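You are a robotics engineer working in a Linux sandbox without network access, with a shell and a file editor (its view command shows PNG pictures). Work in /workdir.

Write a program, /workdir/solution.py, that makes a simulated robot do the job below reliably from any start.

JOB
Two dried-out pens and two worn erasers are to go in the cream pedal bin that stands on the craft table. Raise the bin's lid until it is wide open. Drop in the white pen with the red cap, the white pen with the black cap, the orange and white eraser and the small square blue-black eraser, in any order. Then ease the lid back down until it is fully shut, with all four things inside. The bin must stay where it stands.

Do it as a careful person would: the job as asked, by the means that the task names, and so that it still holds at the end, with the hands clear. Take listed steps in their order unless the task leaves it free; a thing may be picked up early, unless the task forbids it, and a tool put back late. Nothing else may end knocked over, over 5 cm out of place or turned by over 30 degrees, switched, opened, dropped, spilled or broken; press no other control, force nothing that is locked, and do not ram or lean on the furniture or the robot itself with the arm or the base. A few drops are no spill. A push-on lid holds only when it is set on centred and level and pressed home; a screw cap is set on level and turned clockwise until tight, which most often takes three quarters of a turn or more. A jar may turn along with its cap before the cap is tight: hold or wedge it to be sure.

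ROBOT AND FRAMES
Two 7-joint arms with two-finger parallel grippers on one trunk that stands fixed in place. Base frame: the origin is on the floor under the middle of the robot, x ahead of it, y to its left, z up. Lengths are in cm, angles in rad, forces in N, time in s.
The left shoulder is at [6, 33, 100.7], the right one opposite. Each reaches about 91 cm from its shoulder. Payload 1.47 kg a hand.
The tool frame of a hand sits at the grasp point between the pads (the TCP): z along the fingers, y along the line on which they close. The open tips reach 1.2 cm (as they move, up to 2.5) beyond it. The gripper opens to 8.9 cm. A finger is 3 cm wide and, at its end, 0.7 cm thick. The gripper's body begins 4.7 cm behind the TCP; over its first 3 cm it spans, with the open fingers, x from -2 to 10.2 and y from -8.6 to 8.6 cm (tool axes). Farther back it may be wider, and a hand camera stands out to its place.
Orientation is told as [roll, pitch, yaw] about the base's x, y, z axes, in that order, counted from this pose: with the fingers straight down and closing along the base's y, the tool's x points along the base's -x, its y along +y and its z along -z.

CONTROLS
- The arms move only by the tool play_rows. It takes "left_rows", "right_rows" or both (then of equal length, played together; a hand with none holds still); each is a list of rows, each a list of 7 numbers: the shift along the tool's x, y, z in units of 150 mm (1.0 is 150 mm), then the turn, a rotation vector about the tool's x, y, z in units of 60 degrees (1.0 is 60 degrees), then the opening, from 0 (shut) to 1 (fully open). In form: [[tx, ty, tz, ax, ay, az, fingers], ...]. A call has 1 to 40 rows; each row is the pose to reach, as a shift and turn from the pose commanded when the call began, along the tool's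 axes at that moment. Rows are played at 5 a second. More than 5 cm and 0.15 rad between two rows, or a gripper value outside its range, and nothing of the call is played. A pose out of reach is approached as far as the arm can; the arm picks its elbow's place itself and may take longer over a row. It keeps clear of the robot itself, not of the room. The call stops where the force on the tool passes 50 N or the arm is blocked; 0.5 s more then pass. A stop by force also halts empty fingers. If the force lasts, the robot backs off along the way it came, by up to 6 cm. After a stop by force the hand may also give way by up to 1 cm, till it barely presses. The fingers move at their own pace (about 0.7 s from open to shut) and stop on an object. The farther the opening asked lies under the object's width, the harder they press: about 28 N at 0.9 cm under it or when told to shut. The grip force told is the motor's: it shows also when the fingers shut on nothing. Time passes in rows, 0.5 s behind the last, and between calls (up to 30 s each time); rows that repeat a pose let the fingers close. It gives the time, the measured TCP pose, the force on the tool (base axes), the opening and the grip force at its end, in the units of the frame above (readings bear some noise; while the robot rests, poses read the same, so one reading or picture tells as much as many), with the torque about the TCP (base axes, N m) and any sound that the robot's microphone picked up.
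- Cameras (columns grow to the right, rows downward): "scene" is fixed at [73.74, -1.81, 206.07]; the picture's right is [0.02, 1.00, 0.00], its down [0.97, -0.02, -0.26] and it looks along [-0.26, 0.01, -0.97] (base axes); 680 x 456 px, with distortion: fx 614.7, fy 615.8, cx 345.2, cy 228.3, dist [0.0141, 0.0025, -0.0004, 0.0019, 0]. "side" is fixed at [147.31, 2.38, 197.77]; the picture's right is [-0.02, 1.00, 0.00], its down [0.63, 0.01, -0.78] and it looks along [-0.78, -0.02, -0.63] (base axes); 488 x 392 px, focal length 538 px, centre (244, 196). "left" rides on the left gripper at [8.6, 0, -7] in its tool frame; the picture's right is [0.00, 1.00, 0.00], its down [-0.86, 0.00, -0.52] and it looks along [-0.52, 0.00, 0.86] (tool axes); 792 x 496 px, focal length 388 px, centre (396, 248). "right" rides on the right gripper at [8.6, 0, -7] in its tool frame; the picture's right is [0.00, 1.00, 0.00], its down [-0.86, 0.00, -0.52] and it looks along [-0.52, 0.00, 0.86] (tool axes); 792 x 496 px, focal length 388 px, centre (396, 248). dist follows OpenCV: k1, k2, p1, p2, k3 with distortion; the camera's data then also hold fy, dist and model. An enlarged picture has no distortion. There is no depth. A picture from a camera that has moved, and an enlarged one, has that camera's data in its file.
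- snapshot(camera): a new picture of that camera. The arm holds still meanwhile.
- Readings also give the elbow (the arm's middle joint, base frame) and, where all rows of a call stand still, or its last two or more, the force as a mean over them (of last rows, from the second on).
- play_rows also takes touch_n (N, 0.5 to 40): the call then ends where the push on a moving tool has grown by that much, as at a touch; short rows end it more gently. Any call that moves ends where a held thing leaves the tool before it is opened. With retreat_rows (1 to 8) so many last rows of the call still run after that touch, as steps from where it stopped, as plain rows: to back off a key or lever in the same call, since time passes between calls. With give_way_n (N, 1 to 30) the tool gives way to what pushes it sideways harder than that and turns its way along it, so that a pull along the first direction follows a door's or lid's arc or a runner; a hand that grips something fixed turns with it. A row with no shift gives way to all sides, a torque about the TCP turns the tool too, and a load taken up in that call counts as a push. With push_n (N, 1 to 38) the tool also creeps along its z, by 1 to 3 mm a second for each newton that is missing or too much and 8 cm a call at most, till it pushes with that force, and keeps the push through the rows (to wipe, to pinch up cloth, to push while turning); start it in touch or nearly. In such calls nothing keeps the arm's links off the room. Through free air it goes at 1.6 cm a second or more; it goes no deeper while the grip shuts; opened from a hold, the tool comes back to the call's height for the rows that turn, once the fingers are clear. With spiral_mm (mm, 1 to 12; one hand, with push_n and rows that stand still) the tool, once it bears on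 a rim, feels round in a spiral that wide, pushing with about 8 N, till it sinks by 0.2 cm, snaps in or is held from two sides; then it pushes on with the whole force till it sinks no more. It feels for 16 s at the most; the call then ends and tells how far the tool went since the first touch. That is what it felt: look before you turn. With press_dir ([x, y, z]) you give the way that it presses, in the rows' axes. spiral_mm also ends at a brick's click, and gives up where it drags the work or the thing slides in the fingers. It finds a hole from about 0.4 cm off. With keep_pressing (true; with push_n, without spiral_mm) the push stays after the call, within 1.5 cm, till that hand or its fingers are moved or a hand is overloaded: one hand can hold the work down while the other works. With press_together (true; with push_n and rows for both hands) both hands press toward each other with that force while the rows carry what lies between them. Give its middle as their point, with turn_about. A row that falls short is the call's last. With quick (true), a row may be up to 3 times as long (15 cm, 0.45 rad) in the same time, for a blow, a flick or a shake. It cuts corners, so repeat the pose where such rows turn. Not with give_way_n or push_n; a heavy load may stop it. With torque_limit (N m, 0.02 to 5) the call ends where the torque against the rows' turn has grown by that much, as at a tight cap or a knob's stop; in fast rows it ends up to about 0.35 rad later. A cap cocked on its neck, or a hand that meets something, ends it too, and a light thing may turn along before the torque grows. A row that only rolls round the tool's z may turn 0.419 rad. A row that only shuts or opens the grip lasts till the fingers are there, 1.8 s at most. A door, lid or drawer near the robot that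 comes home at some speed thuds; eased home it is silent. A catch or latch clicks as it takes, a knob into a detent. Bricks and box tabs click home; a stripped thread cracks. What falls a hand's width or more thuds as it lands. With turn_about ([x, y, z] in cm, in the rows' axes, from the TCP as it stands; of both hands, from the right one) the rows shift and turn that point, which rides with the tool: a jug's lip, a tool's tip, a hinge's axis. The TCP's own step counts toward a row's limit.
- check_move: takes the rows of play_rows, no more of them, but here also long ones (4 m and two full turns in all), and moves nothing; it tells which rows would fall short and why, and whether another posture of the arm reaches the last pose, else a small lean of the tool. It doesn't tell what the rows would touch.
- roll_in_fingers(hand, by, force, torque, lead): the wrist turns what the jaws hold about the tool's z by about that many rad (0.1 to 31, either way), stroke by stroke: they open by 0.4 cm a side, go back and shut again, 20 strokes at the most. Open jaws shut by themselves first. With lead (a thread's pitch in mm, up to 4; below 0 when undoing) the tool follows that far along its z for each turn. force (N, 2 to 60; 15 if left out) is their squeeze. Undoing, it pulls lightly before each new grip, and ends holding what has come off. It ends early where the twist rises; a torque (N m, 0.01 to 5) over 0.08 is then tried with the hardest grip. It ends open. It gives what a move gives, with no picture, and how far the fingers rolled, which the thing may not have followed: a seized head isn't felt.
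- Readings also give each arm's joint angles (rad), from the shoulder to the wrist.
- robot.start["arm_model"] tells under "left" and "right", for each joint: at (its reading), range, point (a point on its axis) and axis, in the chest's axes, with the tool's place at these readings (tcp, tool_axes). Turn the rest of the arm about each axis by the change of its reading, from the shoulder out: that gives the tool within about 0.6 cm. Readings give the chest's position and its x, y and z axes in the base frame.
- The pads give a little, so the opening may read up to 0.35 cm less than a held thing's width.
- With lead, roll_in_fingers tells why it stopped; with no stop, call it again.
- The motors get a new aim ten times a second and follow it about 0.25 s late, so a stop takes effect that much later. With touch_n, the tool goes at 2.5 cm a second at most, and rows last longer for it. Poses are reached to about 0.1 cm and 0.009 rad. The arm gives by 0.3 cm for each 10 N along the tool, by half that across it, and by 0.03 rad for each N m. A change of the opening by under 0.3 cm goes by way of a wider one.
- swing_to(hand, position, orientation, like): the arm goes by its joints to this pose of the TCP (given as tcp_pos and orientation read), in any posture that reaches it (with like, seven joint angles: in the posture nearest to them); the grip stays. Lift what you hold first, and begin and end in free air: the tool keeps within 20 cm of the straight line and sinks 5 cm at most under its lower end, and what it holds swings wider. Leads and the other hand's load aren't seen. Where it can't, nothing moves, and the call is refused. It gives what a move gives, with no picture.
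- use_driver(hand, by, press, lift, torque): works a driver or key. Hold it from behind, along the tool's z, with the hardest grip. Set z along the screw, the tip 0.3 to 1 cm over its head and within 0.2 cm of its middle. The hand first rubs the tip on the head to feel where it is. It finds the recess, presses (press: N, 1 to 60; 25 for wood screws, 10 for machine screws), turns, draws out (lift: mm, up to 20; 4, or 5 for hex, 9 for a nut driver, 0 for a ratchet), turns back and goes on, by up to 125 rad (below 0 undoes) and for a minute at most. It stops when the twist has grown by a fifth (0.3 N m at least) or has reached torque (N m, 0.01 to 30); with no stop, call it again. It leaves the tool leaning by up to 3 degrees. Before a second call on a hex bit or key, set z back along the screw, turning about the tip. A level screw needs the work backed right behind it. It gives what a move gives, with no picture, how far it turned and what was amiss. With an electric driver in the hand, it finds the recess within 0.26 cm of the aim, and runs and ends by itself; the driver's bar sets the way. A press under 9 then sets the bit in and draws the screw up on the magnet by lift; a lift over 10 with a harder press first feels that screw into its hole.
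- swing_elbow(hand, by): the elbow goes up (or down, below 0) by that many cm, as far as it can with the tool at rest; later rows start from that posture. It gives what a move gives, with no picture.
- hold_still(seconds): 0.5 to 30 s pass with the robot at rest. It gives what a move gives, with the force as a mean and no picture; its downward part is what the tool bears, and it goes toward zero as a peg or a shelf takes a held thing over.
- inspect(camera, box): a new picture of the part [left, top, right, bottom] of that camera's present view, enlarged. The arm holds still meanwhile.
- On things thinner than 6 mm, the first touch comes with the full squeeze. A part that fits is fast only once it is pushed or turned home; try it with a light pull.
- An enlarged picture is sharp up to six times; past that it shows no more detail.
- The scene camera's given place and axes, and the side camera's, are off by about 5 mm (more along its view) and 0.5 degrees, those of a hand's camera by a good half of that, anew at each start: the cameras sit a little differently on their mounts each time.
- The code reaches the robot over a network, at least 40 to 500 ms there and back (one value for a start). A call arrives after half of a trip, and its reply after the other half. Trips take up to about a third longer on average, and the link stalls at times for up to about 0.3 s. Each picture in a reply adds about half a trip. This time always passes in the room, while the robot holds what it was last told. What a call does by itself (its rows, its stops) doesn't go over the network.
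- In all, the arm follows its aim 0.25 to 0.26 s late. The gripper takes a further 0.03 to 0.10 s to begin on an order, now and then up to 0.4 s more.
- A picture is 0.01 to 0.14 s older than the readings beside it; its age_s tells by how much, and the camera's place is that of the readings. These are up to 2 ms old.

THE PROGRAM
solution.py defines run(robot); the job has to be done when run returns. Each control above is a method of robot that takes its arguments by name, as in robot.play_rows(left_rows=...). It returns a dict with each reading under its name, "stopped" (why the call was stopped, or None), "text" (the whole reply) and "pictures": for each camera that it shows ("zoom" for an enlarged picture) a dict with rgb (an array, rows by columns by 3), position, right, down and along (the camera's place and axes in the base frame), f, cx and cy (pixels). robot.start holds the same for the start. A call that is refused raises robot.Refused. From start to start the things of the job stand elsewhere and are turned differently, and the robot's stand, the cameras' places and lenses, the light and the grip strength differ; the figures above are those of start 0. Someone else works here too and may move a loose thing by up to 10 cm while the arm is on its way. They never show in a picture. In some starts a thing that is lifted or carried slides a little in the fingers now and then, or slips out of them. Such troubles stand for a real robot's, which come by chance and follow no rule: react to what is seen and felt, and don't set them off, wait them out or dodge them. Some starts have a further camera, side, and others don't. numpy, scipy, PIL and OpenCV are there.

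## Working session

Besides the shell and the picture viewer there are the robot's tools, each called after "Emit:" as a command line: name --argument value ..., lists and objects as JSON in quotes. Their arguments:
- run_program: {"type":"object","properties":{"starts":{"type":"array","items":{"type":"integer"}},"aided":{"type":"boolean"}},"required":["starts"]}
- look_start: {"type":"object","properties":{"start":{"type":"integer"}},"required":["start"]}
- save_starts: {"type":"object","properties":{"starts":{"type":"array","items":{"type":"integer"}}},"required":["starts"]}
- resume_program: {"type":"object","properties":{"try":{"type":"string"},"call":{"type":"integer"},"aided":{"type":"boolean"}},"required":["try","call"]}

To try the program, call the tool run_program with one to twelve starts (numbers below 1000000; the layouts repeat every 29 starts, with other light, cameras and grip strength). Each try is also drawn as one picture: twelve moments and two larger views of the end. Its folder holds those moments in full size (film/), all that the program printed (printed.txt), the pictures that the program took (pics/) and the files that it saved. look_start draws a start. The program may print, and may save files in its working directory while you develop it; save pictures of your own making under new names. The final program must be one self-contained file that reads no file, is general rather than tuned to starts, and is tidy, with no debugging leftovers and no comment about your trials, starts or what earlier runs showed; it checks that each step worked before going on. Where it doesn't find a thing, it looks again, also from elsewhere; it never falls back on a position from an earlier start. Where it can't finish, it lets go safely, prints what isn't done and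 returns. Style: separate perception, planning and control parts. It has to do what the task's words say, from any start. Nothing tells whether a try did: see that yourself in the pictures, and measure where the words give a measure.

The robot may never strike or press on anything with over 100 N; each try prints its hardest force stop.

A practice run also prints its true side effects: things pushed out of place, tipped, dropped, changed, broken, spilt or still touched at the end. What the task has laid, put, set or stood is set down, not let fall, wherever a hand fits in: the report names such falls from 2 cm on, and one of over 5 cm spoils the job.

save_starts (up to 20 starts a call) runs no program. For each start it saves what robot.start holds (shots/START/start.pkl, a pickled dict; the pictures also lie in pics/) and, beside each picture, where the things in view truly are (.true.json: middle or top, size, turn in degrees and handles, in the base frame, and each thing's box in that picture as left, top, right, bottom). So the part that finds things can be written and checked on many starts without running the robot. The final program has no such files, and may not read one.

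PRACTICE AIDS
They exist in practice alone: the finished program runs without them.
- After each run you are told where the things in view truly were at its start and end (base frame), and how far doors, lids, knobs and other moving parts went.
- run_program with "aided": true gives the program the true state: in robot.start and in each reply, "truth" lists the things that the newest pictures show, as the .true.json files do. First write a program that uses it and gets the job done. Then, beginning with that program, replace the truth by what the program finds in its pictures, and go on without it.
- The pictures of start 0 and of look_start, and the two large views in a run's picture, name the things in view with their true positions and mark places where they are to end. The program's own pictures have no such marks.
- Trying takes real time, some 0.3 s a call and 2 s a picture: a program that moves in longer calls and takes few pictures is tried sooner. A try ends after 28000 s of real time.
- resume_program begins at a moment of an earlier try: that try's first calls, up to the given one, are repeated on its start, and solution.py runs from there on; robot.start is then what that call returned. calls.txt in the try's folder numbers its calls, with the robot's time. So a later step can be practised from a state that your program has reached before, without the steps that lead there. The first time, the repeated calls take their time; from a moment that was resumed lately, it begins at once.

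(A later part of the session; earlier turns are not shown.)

```bash
cd /workdir && cat src/d_plan.py
```

```text
SAFE_Z = TABLE_Z + 17.0   # over all that stands on the table, except the bin
SIDE_LIMIT = 72.0         # the arms stay this near to the robot's middle, clear of the walls
MAST = np.array([-8.0, 0.0])
MAST_HEAD = np.array([-7.0, 0.0, 154.0])
RANGE_MARGIN = 0.12
TRAVEL_CLEARANCE = 2.5


def corner_distance(*excess):
    """Signed distance to a body, from how far a point lies outside each pair of its faces."""
    outside = np.sqrt(sum(np.maximum(e, 0) ** 2 for e in excess))
    return outside + np.minimum(np.maximum.reduce(excess), 0)


def box_distance(points, low, high):
    return corner_distance(*(np.maximum(a - points[..., i], points[..., i] - b)
                             for i, (a, b) in enumerate(zip(low, high))))


def bin_distance(bin_, points):
    """Distance to the bin's wall, pedal, lid and tab."""
    local = (points - bin_.foot) @ bin_.axes
    radius = np.hypot(local[..., 0], local[..., 1])
    wall = corner_distance(np.abs(radius - BIN_RADIUS + 0.6) - 0.6, points[..., 2] - RIM_Z)
    pedal = box_distance(local, (BIN_RADIUS - 1, -PEDAL_HALF_WIDTH, 0),
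                         (PEDAL_END, PEDAL_HALF_WIDTH, PEDAL_Z - TABLE_Z))
    local = (points - bin_.hinge) @ bin_.lid_axes() - [BIN_RADIUS, 0, 0]
    beyond, height = np.hypot(local[..., 0], local[..., 1]) - BIN_RADIUS, local[..., 2]
    lid = np.maximum(corner_distance(beyond, np.abs(height - LID_HEIGHT / 2) - LID_HEIGHT / 2),
                     (beyond + height - 1.5) / np.sqrt(2))
    tab = box_distance(local, (BIN_RADIUS - 1, -TAB_HALF_WIDTH, -0.1), (TAB_END, TAB_HALF_WIDTH, 0.5))
    return np.minimum.reduce([wall, pedal, lid, tab])


def sphere_gaps(centres, radii, others, other_radii):
    """Gaps (N, S, T) between the spheres (N, S, 3) and the spheres (T, 3) or (N, T, 3)."""
    squares = ((centres ** 2).sum(-1)[..., None] + (others ** 2).sum(-1)[..., None, :]
               - 2 * centres @ np.swapaxes(others, -1, -2))
    return np.sqrt(np.maximum(squares, 0)) - radii[:, None] - other_radii


@dataclass(frozen=True)
class Space:
    """What one arm has to keep clear of, and the shape of its hand meanwhile."""
    arm: Arm
    bin: Bin
    other_arm: tuple              # centres and radii
    hand: np.ndarray              # as from hand_spheres
    hand_floor: float = SAFE_Z    # the hand stays above this height

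    def clearance(self, q):
        """Least gap to anything, for each posture."""
        centres, radii = self.arm.spheres(q, self.hand)
        link = np.r_[self.arm.link, np.full(len(self.hand), 6)]
        own = [sphere_gaps(centres[:, far], radii[far], centres[:, near], radii[near]).min((1, 2))
               for far, near in ((link >= 4, link <= 1), (link == 6, (link == 2) | (link == 3)))]
        centres, radii, link = centres[:, link > 0], radii[link > 0], link[link > 0]
        floor = np.select([link == 6, link == 5], [self.hand_floor, min(SAFE_Z, self.hand_floor + 14)], SAFE_Z)
        floor = np.where(link <= 1, TABLE_Z, floor)
        gaps = np.minimum.reduce([
            bin_distance(self.bin, centres),
            centres[..., 2] - floor + TRAVEL_CLEARANCE,
            SIDE_LIMIT - np.abs(centres[..., 1]) + TRAVEL_CLEARANCE,
            np.linalg.norm(centres[..., :2] - MAST, axis=-1) - 5.0,
            np.linalg.norm(centres - MAST_HEAD, axis=-1) - 12.0]) - radii
        other = sphere_gaps(centres, radii, *self.other_arm).min((1, 2)) - 1.0
        return np.minimum.reduce([gaps.min(1), other, own[0] + 0.5, own[1] + 1.5])


def posture_cost(arm, q, now):
    """Prefers little joint motion, and postures with room left in every joint."""
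    weights = np.array([1.0, 1.5, 1.0, 1.0, 0.7, 0.7, 0.4])
    return np.linalg.norm((q - now) * weights, axis=-1) + 6 * np.maximum(0, 0.45 - arm.range_left(q))


def postures_for(arm, now, positions, axes, rng, tries):
    """Postures that reach the poses, from varied first guesses, and the index of each one's pose."""
    index = np.repeat(np.arange(len(positions)), tries)
    spread = np.tile(np.linspace(0.0, 1.4, tries), len(positions))[:, None]
    guesses = np.where(rng.random((len(index), 1)) < 0.5, now, arm.rest)
    guesses = guesses + spread * rng.normal(size=guesses.shape)
    guesses[:, 6] = rng.uniform(-2.5, 2.5, len(index))
    margin = RANGE_MARGIN + 0.1
    guesses = np.clip(guesses, arm.low + margin, arm.high - margin)
    q, reached = arm.solve(guesses, positions[index], axes[index], steps=30, margin=margin)
    return q[reached], index[reached]


def track(arm, q, positions, axes):
    """One step of a row move as the arm would make it; also whether it goes well."""
    after, reached = arm.solve(q, positions, axes, steps=4)
    return after, reached & (np.abs(after - q).max(1) < 0.35) & (arm.range_left(after) > RANGE_MARGIN)


def joint_line(start, goal, step=0.04):
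    count = int(np.abs(goal - start).max() / step) + 2
    return np.linspace(start, goal, count)


def plan_travel(space, start, goal, rng, keep=None):
    """Corners of a clear path by the joints from start to goal, or None. `keep` vets postures too."""
    ends = np.array([start, goal])
    at_ends = space.clearance(ends)

    def free(a, b):
        line = joint_line(a, b)
        from_ends = np.linalg.norm(line[:, None] - ends, axis=-1)
        needed = np.minimum(TRAVEL_CLEARANCE, (at_ends - 0.3 + 2.0 * from_ends).min(1))
        return (space.clearance(line) >= needed).all() and (keep is None or keep(line).all())

    if free(start, goal):
        return [start, goal]
    arm = space.arm
    trees = [([start], [None]), ([goal], [None])]
    for attempt in range(900):
        (nodes, parents), (far_nodes, far_parents) = trees[attempt % 2], trees[1 - attempt % 2]
        aim = start + rng.random() * (goal - start) + rng.normal(size=7) * (0.3 + attempt / 600)
        aim = np.clip(aim, arm.low + RANGE_MARGIN, arm.high - RANGE_MARGIN)
        near = int(np.linalg.norm(np.array(nodes) - aim, axis=1).argmin())
        step = aim - nodes[near]
        new = nodes[near] + step * min(1.0, rng.uniform(0.2, 1.0) / np.linalg.norm(step))
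        if not free(nodes[near], new):
            continue
        nodes.append(new)
        parents.append(near)
        meet = int(np.linalg.norm(np.array(far_nodes) - new, axis=1).argmin())
        if free(new, far_nodes[meet]):
            path = branch(nodes, parents, len(nodes) - 1)[::-1] + branch(far_nodes, far_parents, meet)
            return shorten(path if attempt % 2 == 0 else path[::-1], free, rng)
    return None


def branch(nodes, parents, index):
    """The nodes from this one back to the tree's root."""
    path = []
    while index is not None:
        path.append(nodes[index])
        index = parents[index]
    return path


def shorten(path, free, rng):
    """Drops needless corners and draws the others toward the straight way."""
    for _ in range(40):
        if len(path) == 2:
            break
        i = rng.integers(1, len(path) - 1)
        before, after = path[i - 1], path[i + 1]
        drawn = path[i] + rng.uniform(0.2, 0.7) * ((before + after) / 2 - path[i]) * (rng.random(7) < 0.6)
        if free(before, after):
            del path[i]
        elif free(before, drawn) and free(drawn, after):
            path[i] = drawn
    return path


def swings_along(arm, start, goal):
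    """Splits a joint line into swings, in each of which the tool goes nearly straight."""
    places, _ = arm.pose(np.linspace(start, goal, 9))
    bulge = np.linalg.norm(places - np.linspace(places[0], places[-1], 9), axis=1).max()
    sag = min(places[0, 2], places[-1, 2]) - places[:, 2].min()
    if bulge < 9.0 and sag < 2.5 and np.abs(goal - start).max() < 1.8:
        return [goal]
    middle = (start + goal) / 2
    return swings_along(arm, start, middle) + swings_along(arm, middle, goal)


# ---- The lid ---------------------------------------------------------------------------
# The fingers are set loosely round the tab, as a fork: they guide the lid but cannot drag the
# bin. A fork's shape is (azimuth, slant): how far round from the tab's front the hand comes,
# with the side as its sign, and how far it points out of the lid's plane.

FORK_PLAY = 0.9           # of the tab between the fingers
FORK_BITE = 2.2           # how far the fingers reach past the tab's side edge
FORK_LID_GAP = 0.55       # between the fingers and the lid's edge
FORK_BACK_OFF = 7.0       # from the tab, where the hand comes and goes
LID_STATIONS = ([(LID_OPEN, FORK_BACK_OFF), (LID_OPEN, FORK_BACK_OFF / 2)]
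                + [(angle, 0.0) for angle in np.linspace(LID_OPEN, 0, 19)]
                + [(0.0, FORK_BACK_OFF / 2), (0.0, FORK_BACK_OFF)])
NO_WAY = 100.0


def usable_shapes(shapes, side):
    """The nearest shapes from this side in which both fingers have a good hold of the tab."""
    azimuth = np.clip(shapes[:, 0] * side, np.radians(25), np.radians(118))
    most = np.interp(azimuth, np.radians([50, 70, 85]), np.radians([0, 15, 42]))
    return np.column_stack([azimuth * side, np.clip(shapes[:, 1], -most, most)])


def fork_opening(slant):
    return (FORK_BITE * np.tan(np.abs(slant)) + TAB_THICKNESS + FORK_PLAY) / np.cos(slant)


def fork_poses(bin_, shapes, angle, back=0.0):
    """Tool poses of forks (N, 2) round the tab at this angle of the lid, or drawn `back` from it."""
    azimuth, slant = np.atleast_2d(shapes).T
    side, opening = np.sign(azimuth)[:, None], fork_opening(slant)
    level = -heading(azimuth)
    outward = side * heading(azimuth - np.pi / 2)
    z = level * np.cos(slant)[:, None] + UP * np.sin(slant)[:, None]
    lead = (opening / 2 * np.sin(np.abs(slant)))[:, None]
    tips = lead * level + np.column_stack([0 * slant, (TAB_HALF_WIDTH - FORK_BITE) * np.sin(azimuth),
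                                           TAB_RISE + FORK_BITE / 2 * np.tan(slant)])
    ahead = lead + FINGER_THICKNESS * np.sin(np.abs(slant))[:, None]
    inner_edge = ((tips + ahead * level - FINGER_HALF_WIDTH * outward)[:, None]
                  - np.linspace(0, 8, 17)[:, None] * level[:, None])
    clear = np.sqrt((BIN_RADIUS + FORK_LID_GAP) ** 2 - inner_edge[..., 1] ** 2)
    tips[:, 0] += (clear - inner_edge[..., 0]).max(1) + BIN_RADIUS + 0.2 * back
    lid = bin_.lid_axes(angle)
    positions = bin_.hinge + (tips - (tip_reach(opening)[:, None] + back) * z) @ lid.T
    return positions, lid @ np.stack([outward, np.cross(z, outward), z], -1)


@dataclass(frozen=True)
class LidPlan:
    cost: float
    hand: str
    shut_shape: np.ndarray
    open_shape: np.ndarray
    posture: np.ndarray   # beside the tab, before the fingers go round it

    def shape(self, angle):
        return self.shut_shape + np.clip(angle / LID_OPEN, 0, 1) * (self.open_shape - self.shut_shape)

    def pose(self, bin_, angle, back=0.0):
        positions, axes = fork_poses(bin_, self.shape(angle), angle, back)
        return positions[0], axes[0]

    def opening(self, angle):
        return float(fork_opening(self.shape(angle)[1]))


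def rate_lid_ways(space, now, raising, at_top, shut_shapes, open_shapes):
    """Follows each way down the arc. Gives its cost and the posture that it begins in."""
    arm, hand = space.arm, hand_spheres(3.0, fingers=False)
    q, alive = at_top.copy(), np.arange(len(at_top))
    cost, worst = np.zeros(len(q)), np.full((len(q), 3), np.inf)
    for passed, (angle, back) in enumerate(LID_STATIONS):
        shapes = shut_shapes[alive] + angle / LID_OPEN * (open_shapes[alive] - shut_shapes[alive])
        here, good = track(arm, q[alive], *fork_poses(space.bin, shapes, angle, back))
        gap = replace(space, bin=replace(space.bin, lid=angle), hand=hand).clearance(here)
        q[alive] = here
        worst[alive] = np.minimum(worst[alive], np.column_stack([gap, arm.range_left(here), arm.agility(here)]))
        good &= (worst[alive, 0] > 0.4) & (worst[alive, 2] > 0.025)
        cost[alive[~good]] = NO_WAY + 3 * (len(LID_STATIONS) - passed)
        alive = alive[good]
        if not len(alive):
            break
    first = q if raising else at_top
    cost += (0.3 * posture_cost(arm, first, now) + 5 * shut_shapes[:, 1] ** 2 + 4 * open_shapes[:, 1] ** 2
             + np.abs(open_shapes - shut_shapes).sum(1) + np.maximum(0, [1.3, 0.4, 0.07] - worst) @ [4, 10, 60])
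    return cost, first


def plan_lid(space, now, raising, rng):
    """Ways for this arm to guide the lid through its whole arc, the best first.

    Random ways are rated, and the best ones are varied and rated again for a few rounds."""
    arm, plans = space.arm, []

    def random_shapes(side):
        return usable_shapes(rng.normal([1.55, 0.0], [0.45, 0.4], (len(side), 2))
                             * np.column_stack([side, np.ones(len(side))]), side)

    shapes = random_shapes(np.repeat([-1, 1], 200))
    q, index = postures_for(arm, now, *fork_poses(space.bin, shapes, *LID_STATIONS[0]), rng, tries=5)
    if not len(q):
        return []
    draws = rng.integers(len(q), size=1200)
    q, open_shapes = q[draws], shapes[index[draws]]
    shut_shapes = random_shapes(np.sign(open_shapes[:, 0]))
    for _ in range(7):
        cost, first = rate_lid_ways(space, now, raising, q, shut_shapes, open_shapes)
        order = np.argsort(cost)[:40]
        plans += [LidPlan(cost[i], arm.hand, shut_shapes[i], open_shapes[i], first[i])
                  for i in order if cost[i] < NO_WAY]
        if cost.min() < 1.5:
            break
        parents = np.repeat(order, 8)
        spread = np.tile(np.linspace(0, 1, 8), len(order))[:, None]
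        side = np.sign(open_shapes[parents, 0])
        shut_shapes = usable_shapes(shut_shapes[parents] + 0.25 * spread * rng.normal(size=(len(side), 2)), side)
        open_shapes = usable_shapes(open_shapes[parents] + 0.12 * spread * rng.normal(size=(len(side), 2)), side)
        q, _ = arm.solve(q[parents] + 0.35 * spread * rng.normal(size=(len(side), 7)),
                         *fork_poses(space.bin, open_shapes, *LID_STATIONS[0]), steps=15, margin=RANGE_MARGIN + 0.1)
    return sorted(plans, key=lambda plan: plan.cost)
```

```bash
cd /workdir && cat src/e_plan2.py src/f_ctl.py dev/job_aided.py
```

```text
# ---- Picking and dropping --------------------------------------------------------------

GRASP_SPARE = 2.4         # the fingers come down this much wider than the thing
TIP_HEIGHT = 0.15         # of the lowest finger corner over the table
LOOK_BACK = 9.0           # from the grasp, where the hand takes its last look
DROP_BACK = 9.0           # from the drop, where the hand comes and goes


@dataclass(frozen=True)
class Grasp:
    """A way to take a thing, told relative to the thing so that it can follow a new sighting."""
    width: float
    shift: np.ndarray     # of the TCP from the thing's middle, in the thing's axes
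    axes: np.ndarray      # of the tool, in the thing's axes
    cost: float

    @property
    def opening(self):
        return min(FULL_OPENING, self.width + GRASP_SPARE)

    @property
    def entry_back(self):
        """How far back along the fingers the hand is over everything on the table."""
        return (SAFE_Z - TABLE_Z + 1.0) / -self.axes[2, 2]

    def pose(self, thing, back=0.0):
        spin = turn(UP * thing.yaw)
        return thing.middle + spin @ (self.shift - back * self.axes[:, 2]), spin @ self.axes

    def load(self, thing):
        """The thing's spheres in the tool's axes."""
        position, axes = self.pose(thing)
        spheres = thing.spheres()
        return np.column_stack([(spheres[:, :3] - position) @ axes, spheres[:, 3]])


def grasps_of(kind):
    """Upright and leaning grasps across the thing, or along it where the fingers open that far."""
    sides = [(0.0, kind.width, 0.0)]
    if not kind.is_pen:
        sides.append((np.pi / 2, kind.length, 0.3 * (kind.length - kind.width)))
    shifts = (0.0, -2.5, 2.5) if kind.is_pen else (0.0,)
    rolls = (0.0, -0.18, 0.18) if kind.is_pen else (0.0, -0.1, 0.1)
    grasps = []
    for (spin, width, extra), flip, pitch, roll, along in product(
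            sides, (0.0, np.pi), np.radians([0, -12, 12, -25, 25, -38, 38]), rolls, shifts):
        if roll and width > 3.0:
            continue
        axes = turn(UP * (spin + flip)) @ FINGERS_DOWN @ turn([0, pitch, 0]) @ turn([roll, 0, 0])
        reach = tip_reach(max(width - 0.3, 1.8))
        corners = np.array(list(product((-FINGER_HALF_WIDTH, FINGER_HALF_WIDTH),
                                        (-width / 2 - FINGER_THICKNESS, width / 2 + FINGER_THICKNESS), (reach,))))
        height = TIP_HEIGHT - (corners @ axes[2]).min()
        pad = np.array(list(product(np.linspace(-1.4, 1.4, 15), (0.0,), reach - np.linspace(0, 2, 11)))) @ axes.T
        touch = pad[pad[:, 2] + height < kind.height * 0.8].mean(0)
        shift = np.array([along - touch[0], -touch[1], height - kind.height / 2])
        grasps.append(Grasp(width, shift, axes, extra + 6 * pitch ** 2 + 25 * abs(roll) + 0.5 * abs(along)))
    return grasps


def clutter_cost(grasp, thing, clutter):
    """How much the low parts of the hand would stand over other things, given as points on the table."""
    if not len(clutter):
        return 0.0
    position, axes = grasp.pose(thing)
    hand = hand_spheres(grasp.opening)
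    centres = position + hand[:, :3] @ axes.T
    beside = np.linalg.norm(centres[:, None, :2] - clutter, axis=-1).min(1) - hand[:, 3]
    weight = np.interp(centres[:, 2] - hand[:, 3] - TABLE_Z, [1.5, 3.0, 6.0, 10.0], [12.0, 5.0, 2.0, 0.0])
    return float((weight * np.clip(1.0 - beside, 0, 1.5)).max())


@dataclass(frozen=True)
class PickPlan:
    cost: float
    hand: str
    grasp: Grasp
    posture: np.ndarray   # at the entry, over the thing


def rate_approach(space, q, grasps, thing, backs):
    """Follows the grasps through these distances (steps, N) from the thing; inf where that fails."""
    arm = space.arm
    positions, axes = (np.array(part) for part in zip(*(grasp.pose(thing) for grasp in grasps)))
    openings = np.array([grasp.opening for grasp in grasps])
    worst, sound = np.full((len(q), 3), np.inf), np.ones(len(q), bool)
    for back in backs:
        q, good = track(arm, q, positions - np.reshape(back, (-1, 1)) * axes[:, :, 2], axes)
        gap = np.empty(len(q))
        for opening in set(openings):
            low = replace(space, hand=hand_spheres(opening), hand_floor=TABLE_Z - 1.0)
            gap[openings == opening] = low.clearance(q[openings == opening])
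        worst = np.minimum(worst, np.column_stack([gap, arm.range_left(q), arm.agility(q)]))
        sound &= good
    cost = np.maximum(0, [2.0, 0.35, 0.06] - worst) @ [4, 10, 60]
    return np.where(sound & (worst[:, 0] > 0.5) & (worst[:, 2] > 0.025), cost, np.inf)


def plan_pick(space, now, thing, clutter, rng):
    """Ways for this arm to take the thing, the best first."""
    arm, grasps = space.arm, grasps_of(thing.kind)
    entries = (np.array(part) for part in zip(*(grasp.pose(thing, grasp.entry_back) for grasp in grasps)))
    q, index = postures_for(arm, now, *entries, rng, tries=max(8, 900 // len(grasps)))
    if not len(q):
        return []
    own = np.array([grasp.cost + clutter_cost(grasp, thing, clutter) for grasp in grasps])
    chosen = [grasps[i] for i in index]
    backs = np.linspace(1, 0, 7)[:, None] * [grasp.entry_back for grasp in chosen]
    cost = rate_approach(space, q, chosen, thing, backs) + own[index] + 0.5 * posture_cost(arm, q, now)
    return [PickPlan(cost[i], arm.hand, chosen[i], q[i]) for i in np.argsort(cost)[:40] if np.isfinite(cost[i])]


@dataclass(frozen=True)
class DropPlan:
    cost: float
    entry: np.ndarray     # TCP over the bin
    position: np.ndarray  # TCP in the bin's mouth
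    axes: np.ndarray
    posture: np.ndarray   # at the entry


def plan_drop(space, now, load, rng, count=500):
    """Ways for this arm to hold its load well inside the bin's mouth, the best first."""
    arm, bin_ = space.arm, space.bin
    toward = np.arctan2(*(bin_.foot - arm.points[0])[1::-1]) + rng.normal(0, 0.7, count)
    lean = rng.uniform(0, 1.25, count)
    axes = (turn(heading(toward - np.pi / 2) * lean[:, None]) @ FINGERS_DOWN
            @ turn(UP * rng.uniform(-np.pi, np.pi, (count, 1))))
    height = rng.uniform(-7, 0, count) + 6 * np.maximum(0, lean - 0.6)
    middles = bin_.foot + UP * (RIM_Z - TABLE_Z + height[:, None]) + heading(bin_.yaw) * rng.uniform(0, 2.5, (count, 1))
    positions = middles - axes @ load[:, :3].mean(0)
    entries = positions + DROP_BACK * unit(UP - axes[:, :, 2])
    q, index = postures_for(arm, now, entries, axes, rng, tries=3)
    if not len(q):
        return []
    at_entry, worst, sound = q, np.full((len(q), 3), np.inf), np.ones(len(q), bool)
    for share in np.linspace(0, 1, 4):
        q, good = track(arm, q, entries[index] + share * (positions - entries)[index], axes[index])
        worst = np.minimum(worst, np.column_stack([space.clearance(q), arm.range_left(q), arm.agility(q)]))
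        sound &= good
    cost = (0.6 * posture_cost(arm, at_entry, now) + 0.15 * (height[index] + 7) + lean[index] ** 2
            + np.maximum(0, [3.0, 0.3, 0.05] - worst) @ [1.5, 10, 60])
    cost[~sound | (worst[:, 0] < 1.2) | (worst[:, 2] < 0.025)] = np.inf
    return [DropPlan(cost[i], entries[index[i]], positions[index[i]], axes[index[i]], at_entry[i])
            for i in np.argsort(cost)[:40] if np.isfinite(cost[i])]


# ---- Looking and parking ---------------------------------------------------------------

def plan_look(space, now, target, distances, rng, around=None, steepness=(0.6, 1.45)):
    """Postures, the best first, in which the hand's camera faces the target past its fingers.

    `around` is the direction from the target in which the camera should stand."""
    count, arm = 300, space.arm
    if around is None:
        around = np.arctan2(*(arm.points[0] - target)[1::-1])
    off = rng.normal(0, 0.8, count)
    steep = rng.uniform(*steepness, count)[:, None]
    sights = -heading(around + off) * np.cos(steep) - UP * np.sin(steep)
    places = target - sights * rng.uniform(*distances, (count, 1))
    sight_in_tool = turn([0, 0.12, 0]) @ HAND_CAMERA_ALONG
    in_tool = tool_axes(sight_in_tool, np.array([1.0, 0, 0]))
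    axes = np.array([tool_axes(sight, rng.normal(size=3)) @ in_tool.T for sight in sights])
    q, index = postures_for(arm, now, places - axes @ HAND_CAMERA_PLACE, axes, rng, tries=2)
    if not len(q):
        return []
    centres, radii = arm.spheres(q, space.hand)
    on_line = places[index, None] + np.linspace(0.15, 0.9, 6)[:, None] * (target - places[index])[:, None]
    links = len(arm.link)
    unseen = sphere_gaps(on_line, np.full(6, 3.0), centres[:, :links], radii[:links]).min((1, 2)) < 0
    unseen |= bin_distance(space.bin, on_line).min(1) < 0.3
    cost = 0.5 * posture_cost(arm, q, now) + 2 * off[index] ** 2
    cost[unseen | (space.clearance(q) < 4.0)] = np.inf
    return [q[i] for i in np.argsort(cost)[:20] if np.isfinite(cost[i])]


def parking_posture(space):
    """The rest posture, turned outward at the shoulder till it is well clear of the open lid."""
    arm = space.arm
    outward = np.sign(arm.axes[0, 2] * arm.points[0, 1]) * np.eye(7)[0]
    postures = arm.rest + np.outer([0.35, 0.6, 0.85], outward)
    gaps = replace(space, bin=replace(space.bin, lid=LID_OPEN)).clearance(postures)
    return postures[int(np.minimum(gaps, 5.0).argmax())]


# ======================================================================================
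# Control: moving the arms, and the steps of the job
# ======================================================================================

ROW_SHIFT, ROW_TURN = 15.0, np.radians(60.0)
MOST_ROWS = 40


class Driver:
    """Moves the arms to poses in the base frame and keeps the latest readings."""

    def __init__(self, robot):
        self.robot = robot
        self.readings = dict(robot.start)
        self.arms = {hand: Arm(robot.start, hand) for hand in HANDS}
        self.aim = {hand: self.pose(hand) for hand in HANDS}
        self.asked_opening = dict.fromkeys(HANDS, FULL_OPENING)

    def pose(self, hand):
        axes = Rotation.from_euler("xyz", self.readings[hand + "_orientation"]).as_matrix() @ FINGERS_DOWN
        return np.array(self.readings[hand + "_tcp_pos"]), axes

    def joints(self, hand):
        return np.array(self.readings[hand + "_joint angles"])

    def opening(self, hand):
        return self.readings[hand + "_gripper_width"]

    def look(self, camera):
        return View(camera, self.robot.snapshot(camera=camera)["pictures"][camera])

    def _arrived(self, hand, reply, position, axes):
        """Takes in a move's reply, and tells whether the tool is where it was sent."""
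        self.readings.update(reply)
        now = self.pose(hand)
        arrived = (not reply["stopped"] and np.linalg.norm(now[0] - position) < 0.5
                   and np.linalg.norm(turn_vector(now[1].T @ axes)) < 0.035)
        self.aim[hand] = (position, axes) if arrived else now
        return arrived

    def play(self, hand, poses, openings=None, touch=None):
        """Plays one row for each pose. False where the move was stopped or fell short."""
        openings = np.broadcast_to(self.asked_opening[hand] if openings is None else openings, len(poses))
        options = {} if touch is None else {"touch_n": touch}
        for first in range(0, len(poses), MOST_ROWS):
            part = list(zip(poses, openings))[first:first + MOST_ROWS]
            origin, frame = self.aim[hand]
            rows = [[*((position - origin) @ frame / ROW_SHIFT), *(turn_vector(frame.T @ axes) / ROW_TURN),
                     np.clip(opening / FULL_OPENING, 0, 1)] for (position, axes), opening in part]
            reply = self.robot.play_rows(**{hand + "_rows": np.array(rows).tolist()}, **options)
            self.asked_opening[hand] = part[-1][1]
            if not self._arrived(hand, reply, *part[-1][0]):
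                return False
        return True

    def line(self, hand, position, axes, step=2.5, touch=None):
        """A straight move that starts and ends gently."""
        origin, frame = self.aim[hand]
        spin = turn_vector(frame.T @ axes)
        count = int(1.6 * max(np.linalg.norm(position - origin) / step, np.linalg.norm(spin) / 0.12)) + 1
        shares = (1 - np.cos(np.linspace(0, np.pi, count + 1)[1:])) / 2
        return self.play(hand, [(origin + s * (position - origin), frame @ turn(s * spin)) for s in shares], touch=touch)

    def grip(self, hand, opening, rows=3):
        return self.play(hand, [self.aim[hand]] * rows, opening)

    def swing(self, hand, posture):
        """Goes by the joints to this posture. False where that was refused or stopped."""
        (position,), (axes,) = self.arms[hand].pose(posture)
        orientation = Rotation.from_matrix(axes @ FINGERS_DOWN).as_euler("xyz")
        try:
            reply = self.robot.swing_to(hand=hand, position=position.tolist(),
                                        orientation=orientation.tolist(), like=posture.tolist())
        except self.robot.Refused:
            return False
        return self._arrived(hand, reply, position, axes) and np.abs(self.joints(hand) - posture).max() < 0.3


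import pickle, time
class View:
    def __init__(s,name,p): s.name=name; s.p=p
NAMES={'pen with the red cap':'red fine liner','pen with the black cap':'black fine liner','orange and white eraser':'eraser','blue-black eraser':'navy eraser block'}
class Job:
    def __init__(self, robot):
        self.robot=robot; self.driver=Driver(robot); self.rng=np.random.default_rng(0); self.T={}; self.load=dict.fromkeys(HANDS); self.data=[]
        self.note(robot.start)
        for c,p in robot.start['pictures'].items(): self.data.append(('start',c,p,dict(self.T)))
        l=self.T['pedal bin lid']; h=np.array(l['handles'][0]); p=np.array(l['pivot']); c=self.T['pedal bin']['centre']
        self.bin=Bin(c[0],c[1],np.arctan2(*(h-p)[1::-1]))
    def note(self,r): self.T.update({t['name']:t for t in r['truth']})
    def snap(self,c,tag):
        r=self.robot.snapshot(camera=c); self.note(r); self.data.append((tag,c,r['pictures'][c],dict(self.T),{k:v for k,v in self.driver.readings.items() if k.startswith(HANDS)}))
    def space(self,hand,opening=None):
        d=self.driver; o=HANDS[hand=='left']
        C,r=d.arms[o].spheres(d.joints(o),hand_spheres(d.opening(o)))
        return Space(d.arms[hand],self.bin,(C[0],r),hand_spheres(opening or d.opening(hand),self.load[hand]))
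    def travel(self,hand,goal,keep=None):
        d=self.driver
        for _ in range(3):
            path=plan_travel(self.space(hand),d.joints(hand),goal,self.rng,keep)
            if path is None: print('no path'); return False
            sw=[q for a,b in zip(path,path[1:]) for q in swings_along(d.arms[hand],a,b)]
            for q in sw:
                if not d.swing(hand,q): print('swing failed',hand,q.round(2),d.joints(hand),d.readings['stopped']); break
            else: return True
        return False
    def park(self,hand):
        q=parking_posture(self.space(hand))
        if np.abs(q-self.driver.joints(hand)).max()>.1: assert self.travel(hand,q)
    def lid(self,raising):
        d=self.driver
        plans=sorted((p for h in HANDS for p in plan_lid(self.space(h),d.joints(h),raising,self.rng)),key=lambda p:p.cost)
        p=plans[0]; h=p.hand; print('lid',h,'%.1f'%p.cost,np.degrees(p.shut_shape).round(),np.degrees(p.open_shape).round())
        if raising:
            tab=self.bin.hinge+26*heading(self.bin.yaw)
            for k in range(2):
                for q in plan_look(self.space(h),d.joints(h),tab-heading(self.bin.yaw)*4+UP*4,(26,36),self.rng,around=self.bin.yaw+(-.6,.6)[k])[:3]:
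                    if self.travel(h,q): self.snap(h,'tab'); break
        a0,a1=(0,LID_OPEN) if raising else (LID_OPEN,0)
        d.grip(h,p.opening(a0)+1.5)
        assert self.travel(h,p.posture)
        print('pre',d.line(h,*p.pose(self.bin,a0,FORK_BACK_OFF))); self.snap(h,'fork')
        print('in',d.line(h,*p.pose(self.bin,a0),touch=4),d.readings['stopped']); d.grip(h,p.opening(a0)); self.snap(h,'forkin')
        A=a0+(a1-a0)*(1-np.cos(np.linspace(0,np.pi,41)[1:]))/2
        for part in np.array_split(A,8):
            ok=d.play(h,[p.pose(self.bin,a) for a in part],[p.opening(a) for a in part],touch=12)
            if not ok: print(d.readings['text'][-500:])
            print(ok,'%.1f'%np.degrees(part[-1]),[t['now'] for t in d.readings['truth'] if t['name']=='pedal bin lid'],d.readings[h+'_contact_force'],'%.2f %.2f'%(d.opening(h),p.opening(part[-1])),'%.2f'%np.linalg.norm(d.pose(h)[0]-p.pose(self.bin,part[-1])[0]),d.joints(h).round(1))
        d.grip(h,p.opening(a1)+1.5)
        print('out',d.line(h,*p.pose(self.bin,a1,FORK_BACK_OFF),touch=4)); self.snap(h,'forkout')
        self.bin=replace(self.bin,lid=a1); self.park(h); self.snap('scene','after'); 
        if 'side' in self.robot.start['pictures']: self.snap('side','after')
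        print('lid',self.T['pedal bin lid']['now'],self.T['pedal bin']['centre'],self.T['pedal bin']['yaw'])
    def thing(self,k):
        t=self.T[NAMES[k.name]]
        if k.is_pen:
            cap=self.T.get(NAMES[k.name]+' cap'); c=np.array(t['centre'])
            yaw=np.pi/2 if cap is None else np.arctan2(*(np.array(cap['centre'])-c)[1::-1])
            return Thing(k,*(c+.35*heading(yaw))[:2],yaw)
        return Thing(k,*t['centre'][:2],np.radians(t['yaw']))
    def put(self,k):
        d=self.driver; t=self.thing(k); ways=[]
        for h in HANDS:
            P=plan_pick(self.space(h),d.joints(h),t,[],self.rng)
            if P:
                D=plan_drop(replace(self.space(h),hand=hand_spheres(P[0].grasp.opening,P[0].grasp.load(t))),P[0].posture,P[0].grasp.load(t),self.rng)
                if D: ways.append((P[0].cost+D[0].cost,P[0],D[0].cost))
        _,p,dc=min(ways,key=lambda w:w[0]); h=p.hand; g=p.grasp
        print(k.name,h,'%.1f %.1f %.1f'%(p.cost,g.cost,dc),'w',g.width,g.axes[:,2].round(2),t.middle)
        self.park(HANDS[h=='left']); d.grip(h,g.opening); assert self.travel(h,p.posture)
        self.snap(h,'entry'); d.line(h,*g.pose(t,LOOK_BACK)); self.snap(h,'look'); t2=self.thing(k)
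        if np.linalg.norm(t2.middle-t.middle)>1.2:
            print('MOVED',t.middle,t2.middle); d.line(h,*g.pose(t,g.entry_back)); return False
        t=t2; d.line(h,*g.pose(t,2)); ok=d.line(h,*g.pose(t),touch=6); d.grip(h,max(0,g.width-1.1),4)
        print(' grip',ok,d.opening(h),d.readings[h+'_grasp_force'],d.readings[h+'_contact_force'],d.pose(h)[0]-g.pose(t)[0])
        self.load[h]=g.load(t)
        ok=d.line(h,*g.pose(t,g.entry_back)); print(' lift',ok,d.opening(h),d.readings['stopped']); self.snap(h,'held')
        held=lambda: d.opening(h)>max(0,g.width-1.1)+.4
        if not held(): self.load[h]=None; print('LOST',d.readings['text'][-300:]); d.grip(h,g.opening); d.line(h,*g.pose(t,g.entry_back)); self.snap(h,'lost'); self.snap('scene','lost'); return False
        D=plan_drop(replace(self.space(h,g.opening)),d.joints(h),self.load[h],self.rng)[0]
        print(' drop %.1f'%D.cost,D.position.round(1),D.axes[:,2].round(2))
        ok=self.travel(h,D.posture) and d.line(h,D.position,D.axes); print(' at',ok,d.opening(h),d.readings['stopped'])
        if not held(): self.load[h]=None; print('LOST',d.readings['text'][-300:]); self.snap('scene','lost'); self.park(h); self.snap('scene','lost'); return False
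        d.grip(h,g.opening,5); self.load[h]=None; print(' ',[l for l in d.readings['text'].split('\n') if 'sound' in l or 'heard' in l]); self.snap(h,'dropped'); d.line(h,D.entry,D.axes); self.last=h
        return True
def run(robot):
    j=Job(robot)
    try:
        for h in HANDS: j.park(h)
        j.lid(True)
        for k in KINDS:
            for _ in range(4):
                if j.put(k): break
        for h in HANDS: j.park(h)
        j.snap('scene','full')
        j.lid(False)
    finally:
        for e in j.data:
            e[2]['rgb']=cv2.imencode('.png',e[2]['rgb'])[1]
        pickle.dump(j.data,open('data.pkl','wb')); print('cpu',time.process_time())
```

```bash
cd /workdir && ls runs/008_start27 runs/008_start27/film && cat runs/008_start27/printed.txt | head -80; cat mont.py tab.py dev/cam.py
```

```text
runs/008_start27:
calls.txt
data.pkl
film
film.png
pics
printed.txt
solution.py

runs/008_start27/film:
00_0s.png
01_20s.png
02_42s.png
03_55s.png
04_71s.png
05_91s.png
06_109s.png
07_129s.png
08_155s.png
09_176s.png
10_211s.png
11_235s.png
lid left 0.9 [-69.   1.] [-66.   3.]
pre True
in True None
True 3.6 [1.7] [0.6, -0.3, -2.5] 1.54 1.53 0.16 [ 1.2  0.4 -0.2  1.6 -1.6  1.4  0.5]
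True 13.8 [12.2] [-0.1, -0.9, -0.5] 1.48 1.54 0.09 [ 1.2  0.4 -0.2  1.6 -1.5  1.4  0.6]
True 29.0 [27.5] [0.0, -2.1, -0.1] 1.48 1.55 0.05 [ 1.2  0.2 -0.1  1.5 -1.4  1.3  0.6]
True 47.0 [45.5] [-0.4, -0.7, -0.3] 1.64 1.57 0.14 [ 1.1  0.1 -0.2  1.5 -1.3  1.2  0.7]
True 65.0 [63.3] [0.3, -0.7, -0.2] 1.64 1.58 0.05 [ 1.  -0.1 -0.2  1.6 -1.1  1.1  0.8]
True 80.2 [78.7] [-1.2, -0.7, 0.6] 1.62 1.60 0.11 [ 1.1 -0.3 -0.3  1.6 -1.   1.   0.8]
True 90.4 [88.7] [0.4, 0.0, 0.5] 1.62 1.61 0.10 [ 1.  -0.4 -0.4  1.7 -0.9  0.8  0.8]
True 94.0 [93.3] [0.3, 0.1, -0.5] 1.62 1.61 0.14 [ 1.  -0.4 -0.4  1.8 -0.9  0.8  0.8]
out True
lid 94.0 [58.9, 2.8, 93.2] -4.0
pen with the red cap right 1.5 0.3 0.8 w 1.15 [ 0.21 -0.   -0.98] [41.    31.75  76.575]
 grip True 1.13 21.8 [0.0, 0.0, 0.6] [-0.07       -0.01462447  0.01277235]
 lift True 1.13 None
 drop 1.0 [ 58.6   1.5 109.6] [ 0.16  0.18 -0.97]
 at True 1.13 None
  ['heard: thud']
pen with the black cap right 1.0 0.0 1.2 w 1.15 [ 0.  0. -1.] [ 42.10648037 -19.35006     76.575     ]
 grip True 1.1 22.3 [0.0, 0.3, 0.3] [-0.00648037  0.02006     0.03000909]
 lift True 1.1 None
 drop 1.3 [ 58.4   1.3 106.3] [ 0.2   0.02 -0.98]
 at True 1.07 None
  ['heard: thud']
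orange and white eraser right 4.1 3.6 1.3 w 2.2 [ 0.42  0.1  -0.9 ] [50.6 28.5 76.6]
 grip True 2.24 21.2 [0.6, 0.2, -1.0] [-0.06025757  0.02956891 -0.04094596]
 lift True 2.24 None
 drop 1.3 [ 57.7   1.6 109.7] [ 0.28  0.   -0.96]
 at True 2.2 None
  ['heard: thud']
blue-black eraser right 0.9 0.0 1.2 w 2.8 [ 0.  0. -1.] [36.6 -7.1 76.6]
 grip True 2.8 22.0 [-0.3, -0.1, 0.2] [-0.1         0.          0.03179446]
 lift True 2.8 None
 drop 1.5 [ 58.    1.3 109.9] [ 0.4   0.21 -0.89]
 at True 2.8 None
  ['heard: thud']
lid left 0.6 [-52.   2.] [-53.  -2.]
pre True
in True None
True 90.4 [90.7] [0.2, 0.0, 0.1] 1.61 1.59 0.12 [ 1.2 -0.3 -0.6  1.5 -0.6  1.1  0.6]
True 80.2 [80.8] [0.4, 0.2, 0.3] 1.61 1.57 0.10 [ 1.2 -0.1 -0.6  1.4 -0.7  1.2  0.5]
True 65.0 [63.2] [0.2, 0.2, -0.4] 1.61 1.54 0.11 [ 1.3  0.1 -0.5  1.2 -0.8  1.3  0.5]
True 47.0 [45.0] [-0.3, -1.3, -0.4] 1.61 1.51 0.11 [ 1.4  0.3 -0.6  1.1 -0.9  1.4  0.4]
True 29.0 [27.3] [-0.7, -0.9, -0.5] 1.56 1.52 0.06 [ 1.4  0.6 -0.6  1.  -1.   1.5  0.4]
True 13.8 [12.1] [-0.1, 0.1, -1.2] 1.56 1.54 0.07 [ 1.4  0.7 -0.6  1.1 -1.1  1.5  0.3]
True 3.6 [2.1] [-1.0, 1.1, -0.4] 1.56 1.56 0.09 [ 1.5  0.8 -0.6  1.2 -1.2  1.5  0.3]
True 0.0 [-0.0] [0.6, -1.4, 1.0] 1.52 1.57 0.06 [ 1.5  0.8 -0.6  1.2 -1.2  1.5  0.3]
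out True
lid -0.0 [58.9, 2.8, 93.2] -4.0
cpu 14.020351465
import sys,cv2,numpy as np
def mont(ims,cols,scale=1.0,labels=None):
    h=max(i.shape[0] for i in ims);w=max(i.shape[1] for i in ims)
    rows=(len(ims)+cols-1)//cols
    M=np.zeros((rows*h,cols*w,3),np.uint8)
    for k,i in enumerate(ims):
        i=i.copy()
        if labels: cv2.putText(i,str(labels[k]),(5,20),0,0.7,(0,255,0),2)
        M[k//cols*h:k//cols*h+i.shape[0],k%cols*w:k%cols*w+i.shape[1]]=i
    return cv2.resize(M,None,fx=scale,fy=scale,interpolation=cv2.INTER_AREA) if scale!=1 else M
if __name__=='__main__':
    out,cols,scale=sys.argv[1],int(sys.argv[2]),float(sys.argv[3])
    fs=sys.argv[4:]
    cv2.imwrite(out,mont([cv2.imread(f) for f in fs],cols,scale,[f.replace('shots/','').replace('/pics/',' ').split('/')[-1][:-4] for f in fs]))
import json,glob,pickle,sys,numpy as np
def truth(s):
    T={}
    for f in glob.glob(f'shots/{s}/pics/*.true.json'):
        for t in json.load(open(f))['things']: T[t['name']]=t
    return T
if __name__=='__main__':
  for s in range(int(sys.argv[1]),int(sys.argv[2])):
    T=truth(s); st=pickle.load(open(f'shots/{s}/start.pkl','rb'))
    l=T['pedal bin lid'];b=T['pedal bin']
    print(s,list(st['pictures']),st['left_tcp_pos'],st['chest position'],'bin',b['centre'],b['size'],b['yaw'],'h',l['handles'],'piv',l['pivot'],l['shut_open'])
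    print('     ',[(n[:5],t['centre'],t.get('yaw')) for n,t in sorted(T.items()) if 'bin' not in n])
import json,cv2,numpy as np
def load(f):
    c=json.load(open(f.replace('.png','.json')))
    for k in('position','right','down','along'): c[k]=np.array(c[k])
    c['rgb']=cv2.imread(f)[:,:,::-1].copy(); return c
def proj(c,P):
    P=np.atleast_2d(P)-c['position']; x=P@c['right']/(P@c['along']); y=P@c['down']/(P@c['along'])
    if 'dist' in c:
        k1,k2,p1,p2,k3=c['dist']; r=x*x+y*y; s=1+k1*r+k2*r*r+k3*r**3
        x,y=x*s+2*p1*x*y+p2*(r+2*x*x),y*s+p1*(r+2*y*y)+2*p2*x*y
    return np.stack([c['f']*x+c['cx'],c.get('fy',c['f'])*y+c['cy']],1)
def ray(c,u,v):
    d=c['along']+c['right']*(u-c['cx'])/c['f']+c['down']*(v-c['cy'])/c['f']; return d
def onz(c,u,v,z):
    d=ray(c,u,v); return c['position']+d*(z-c['position'][2])/d[2]
```

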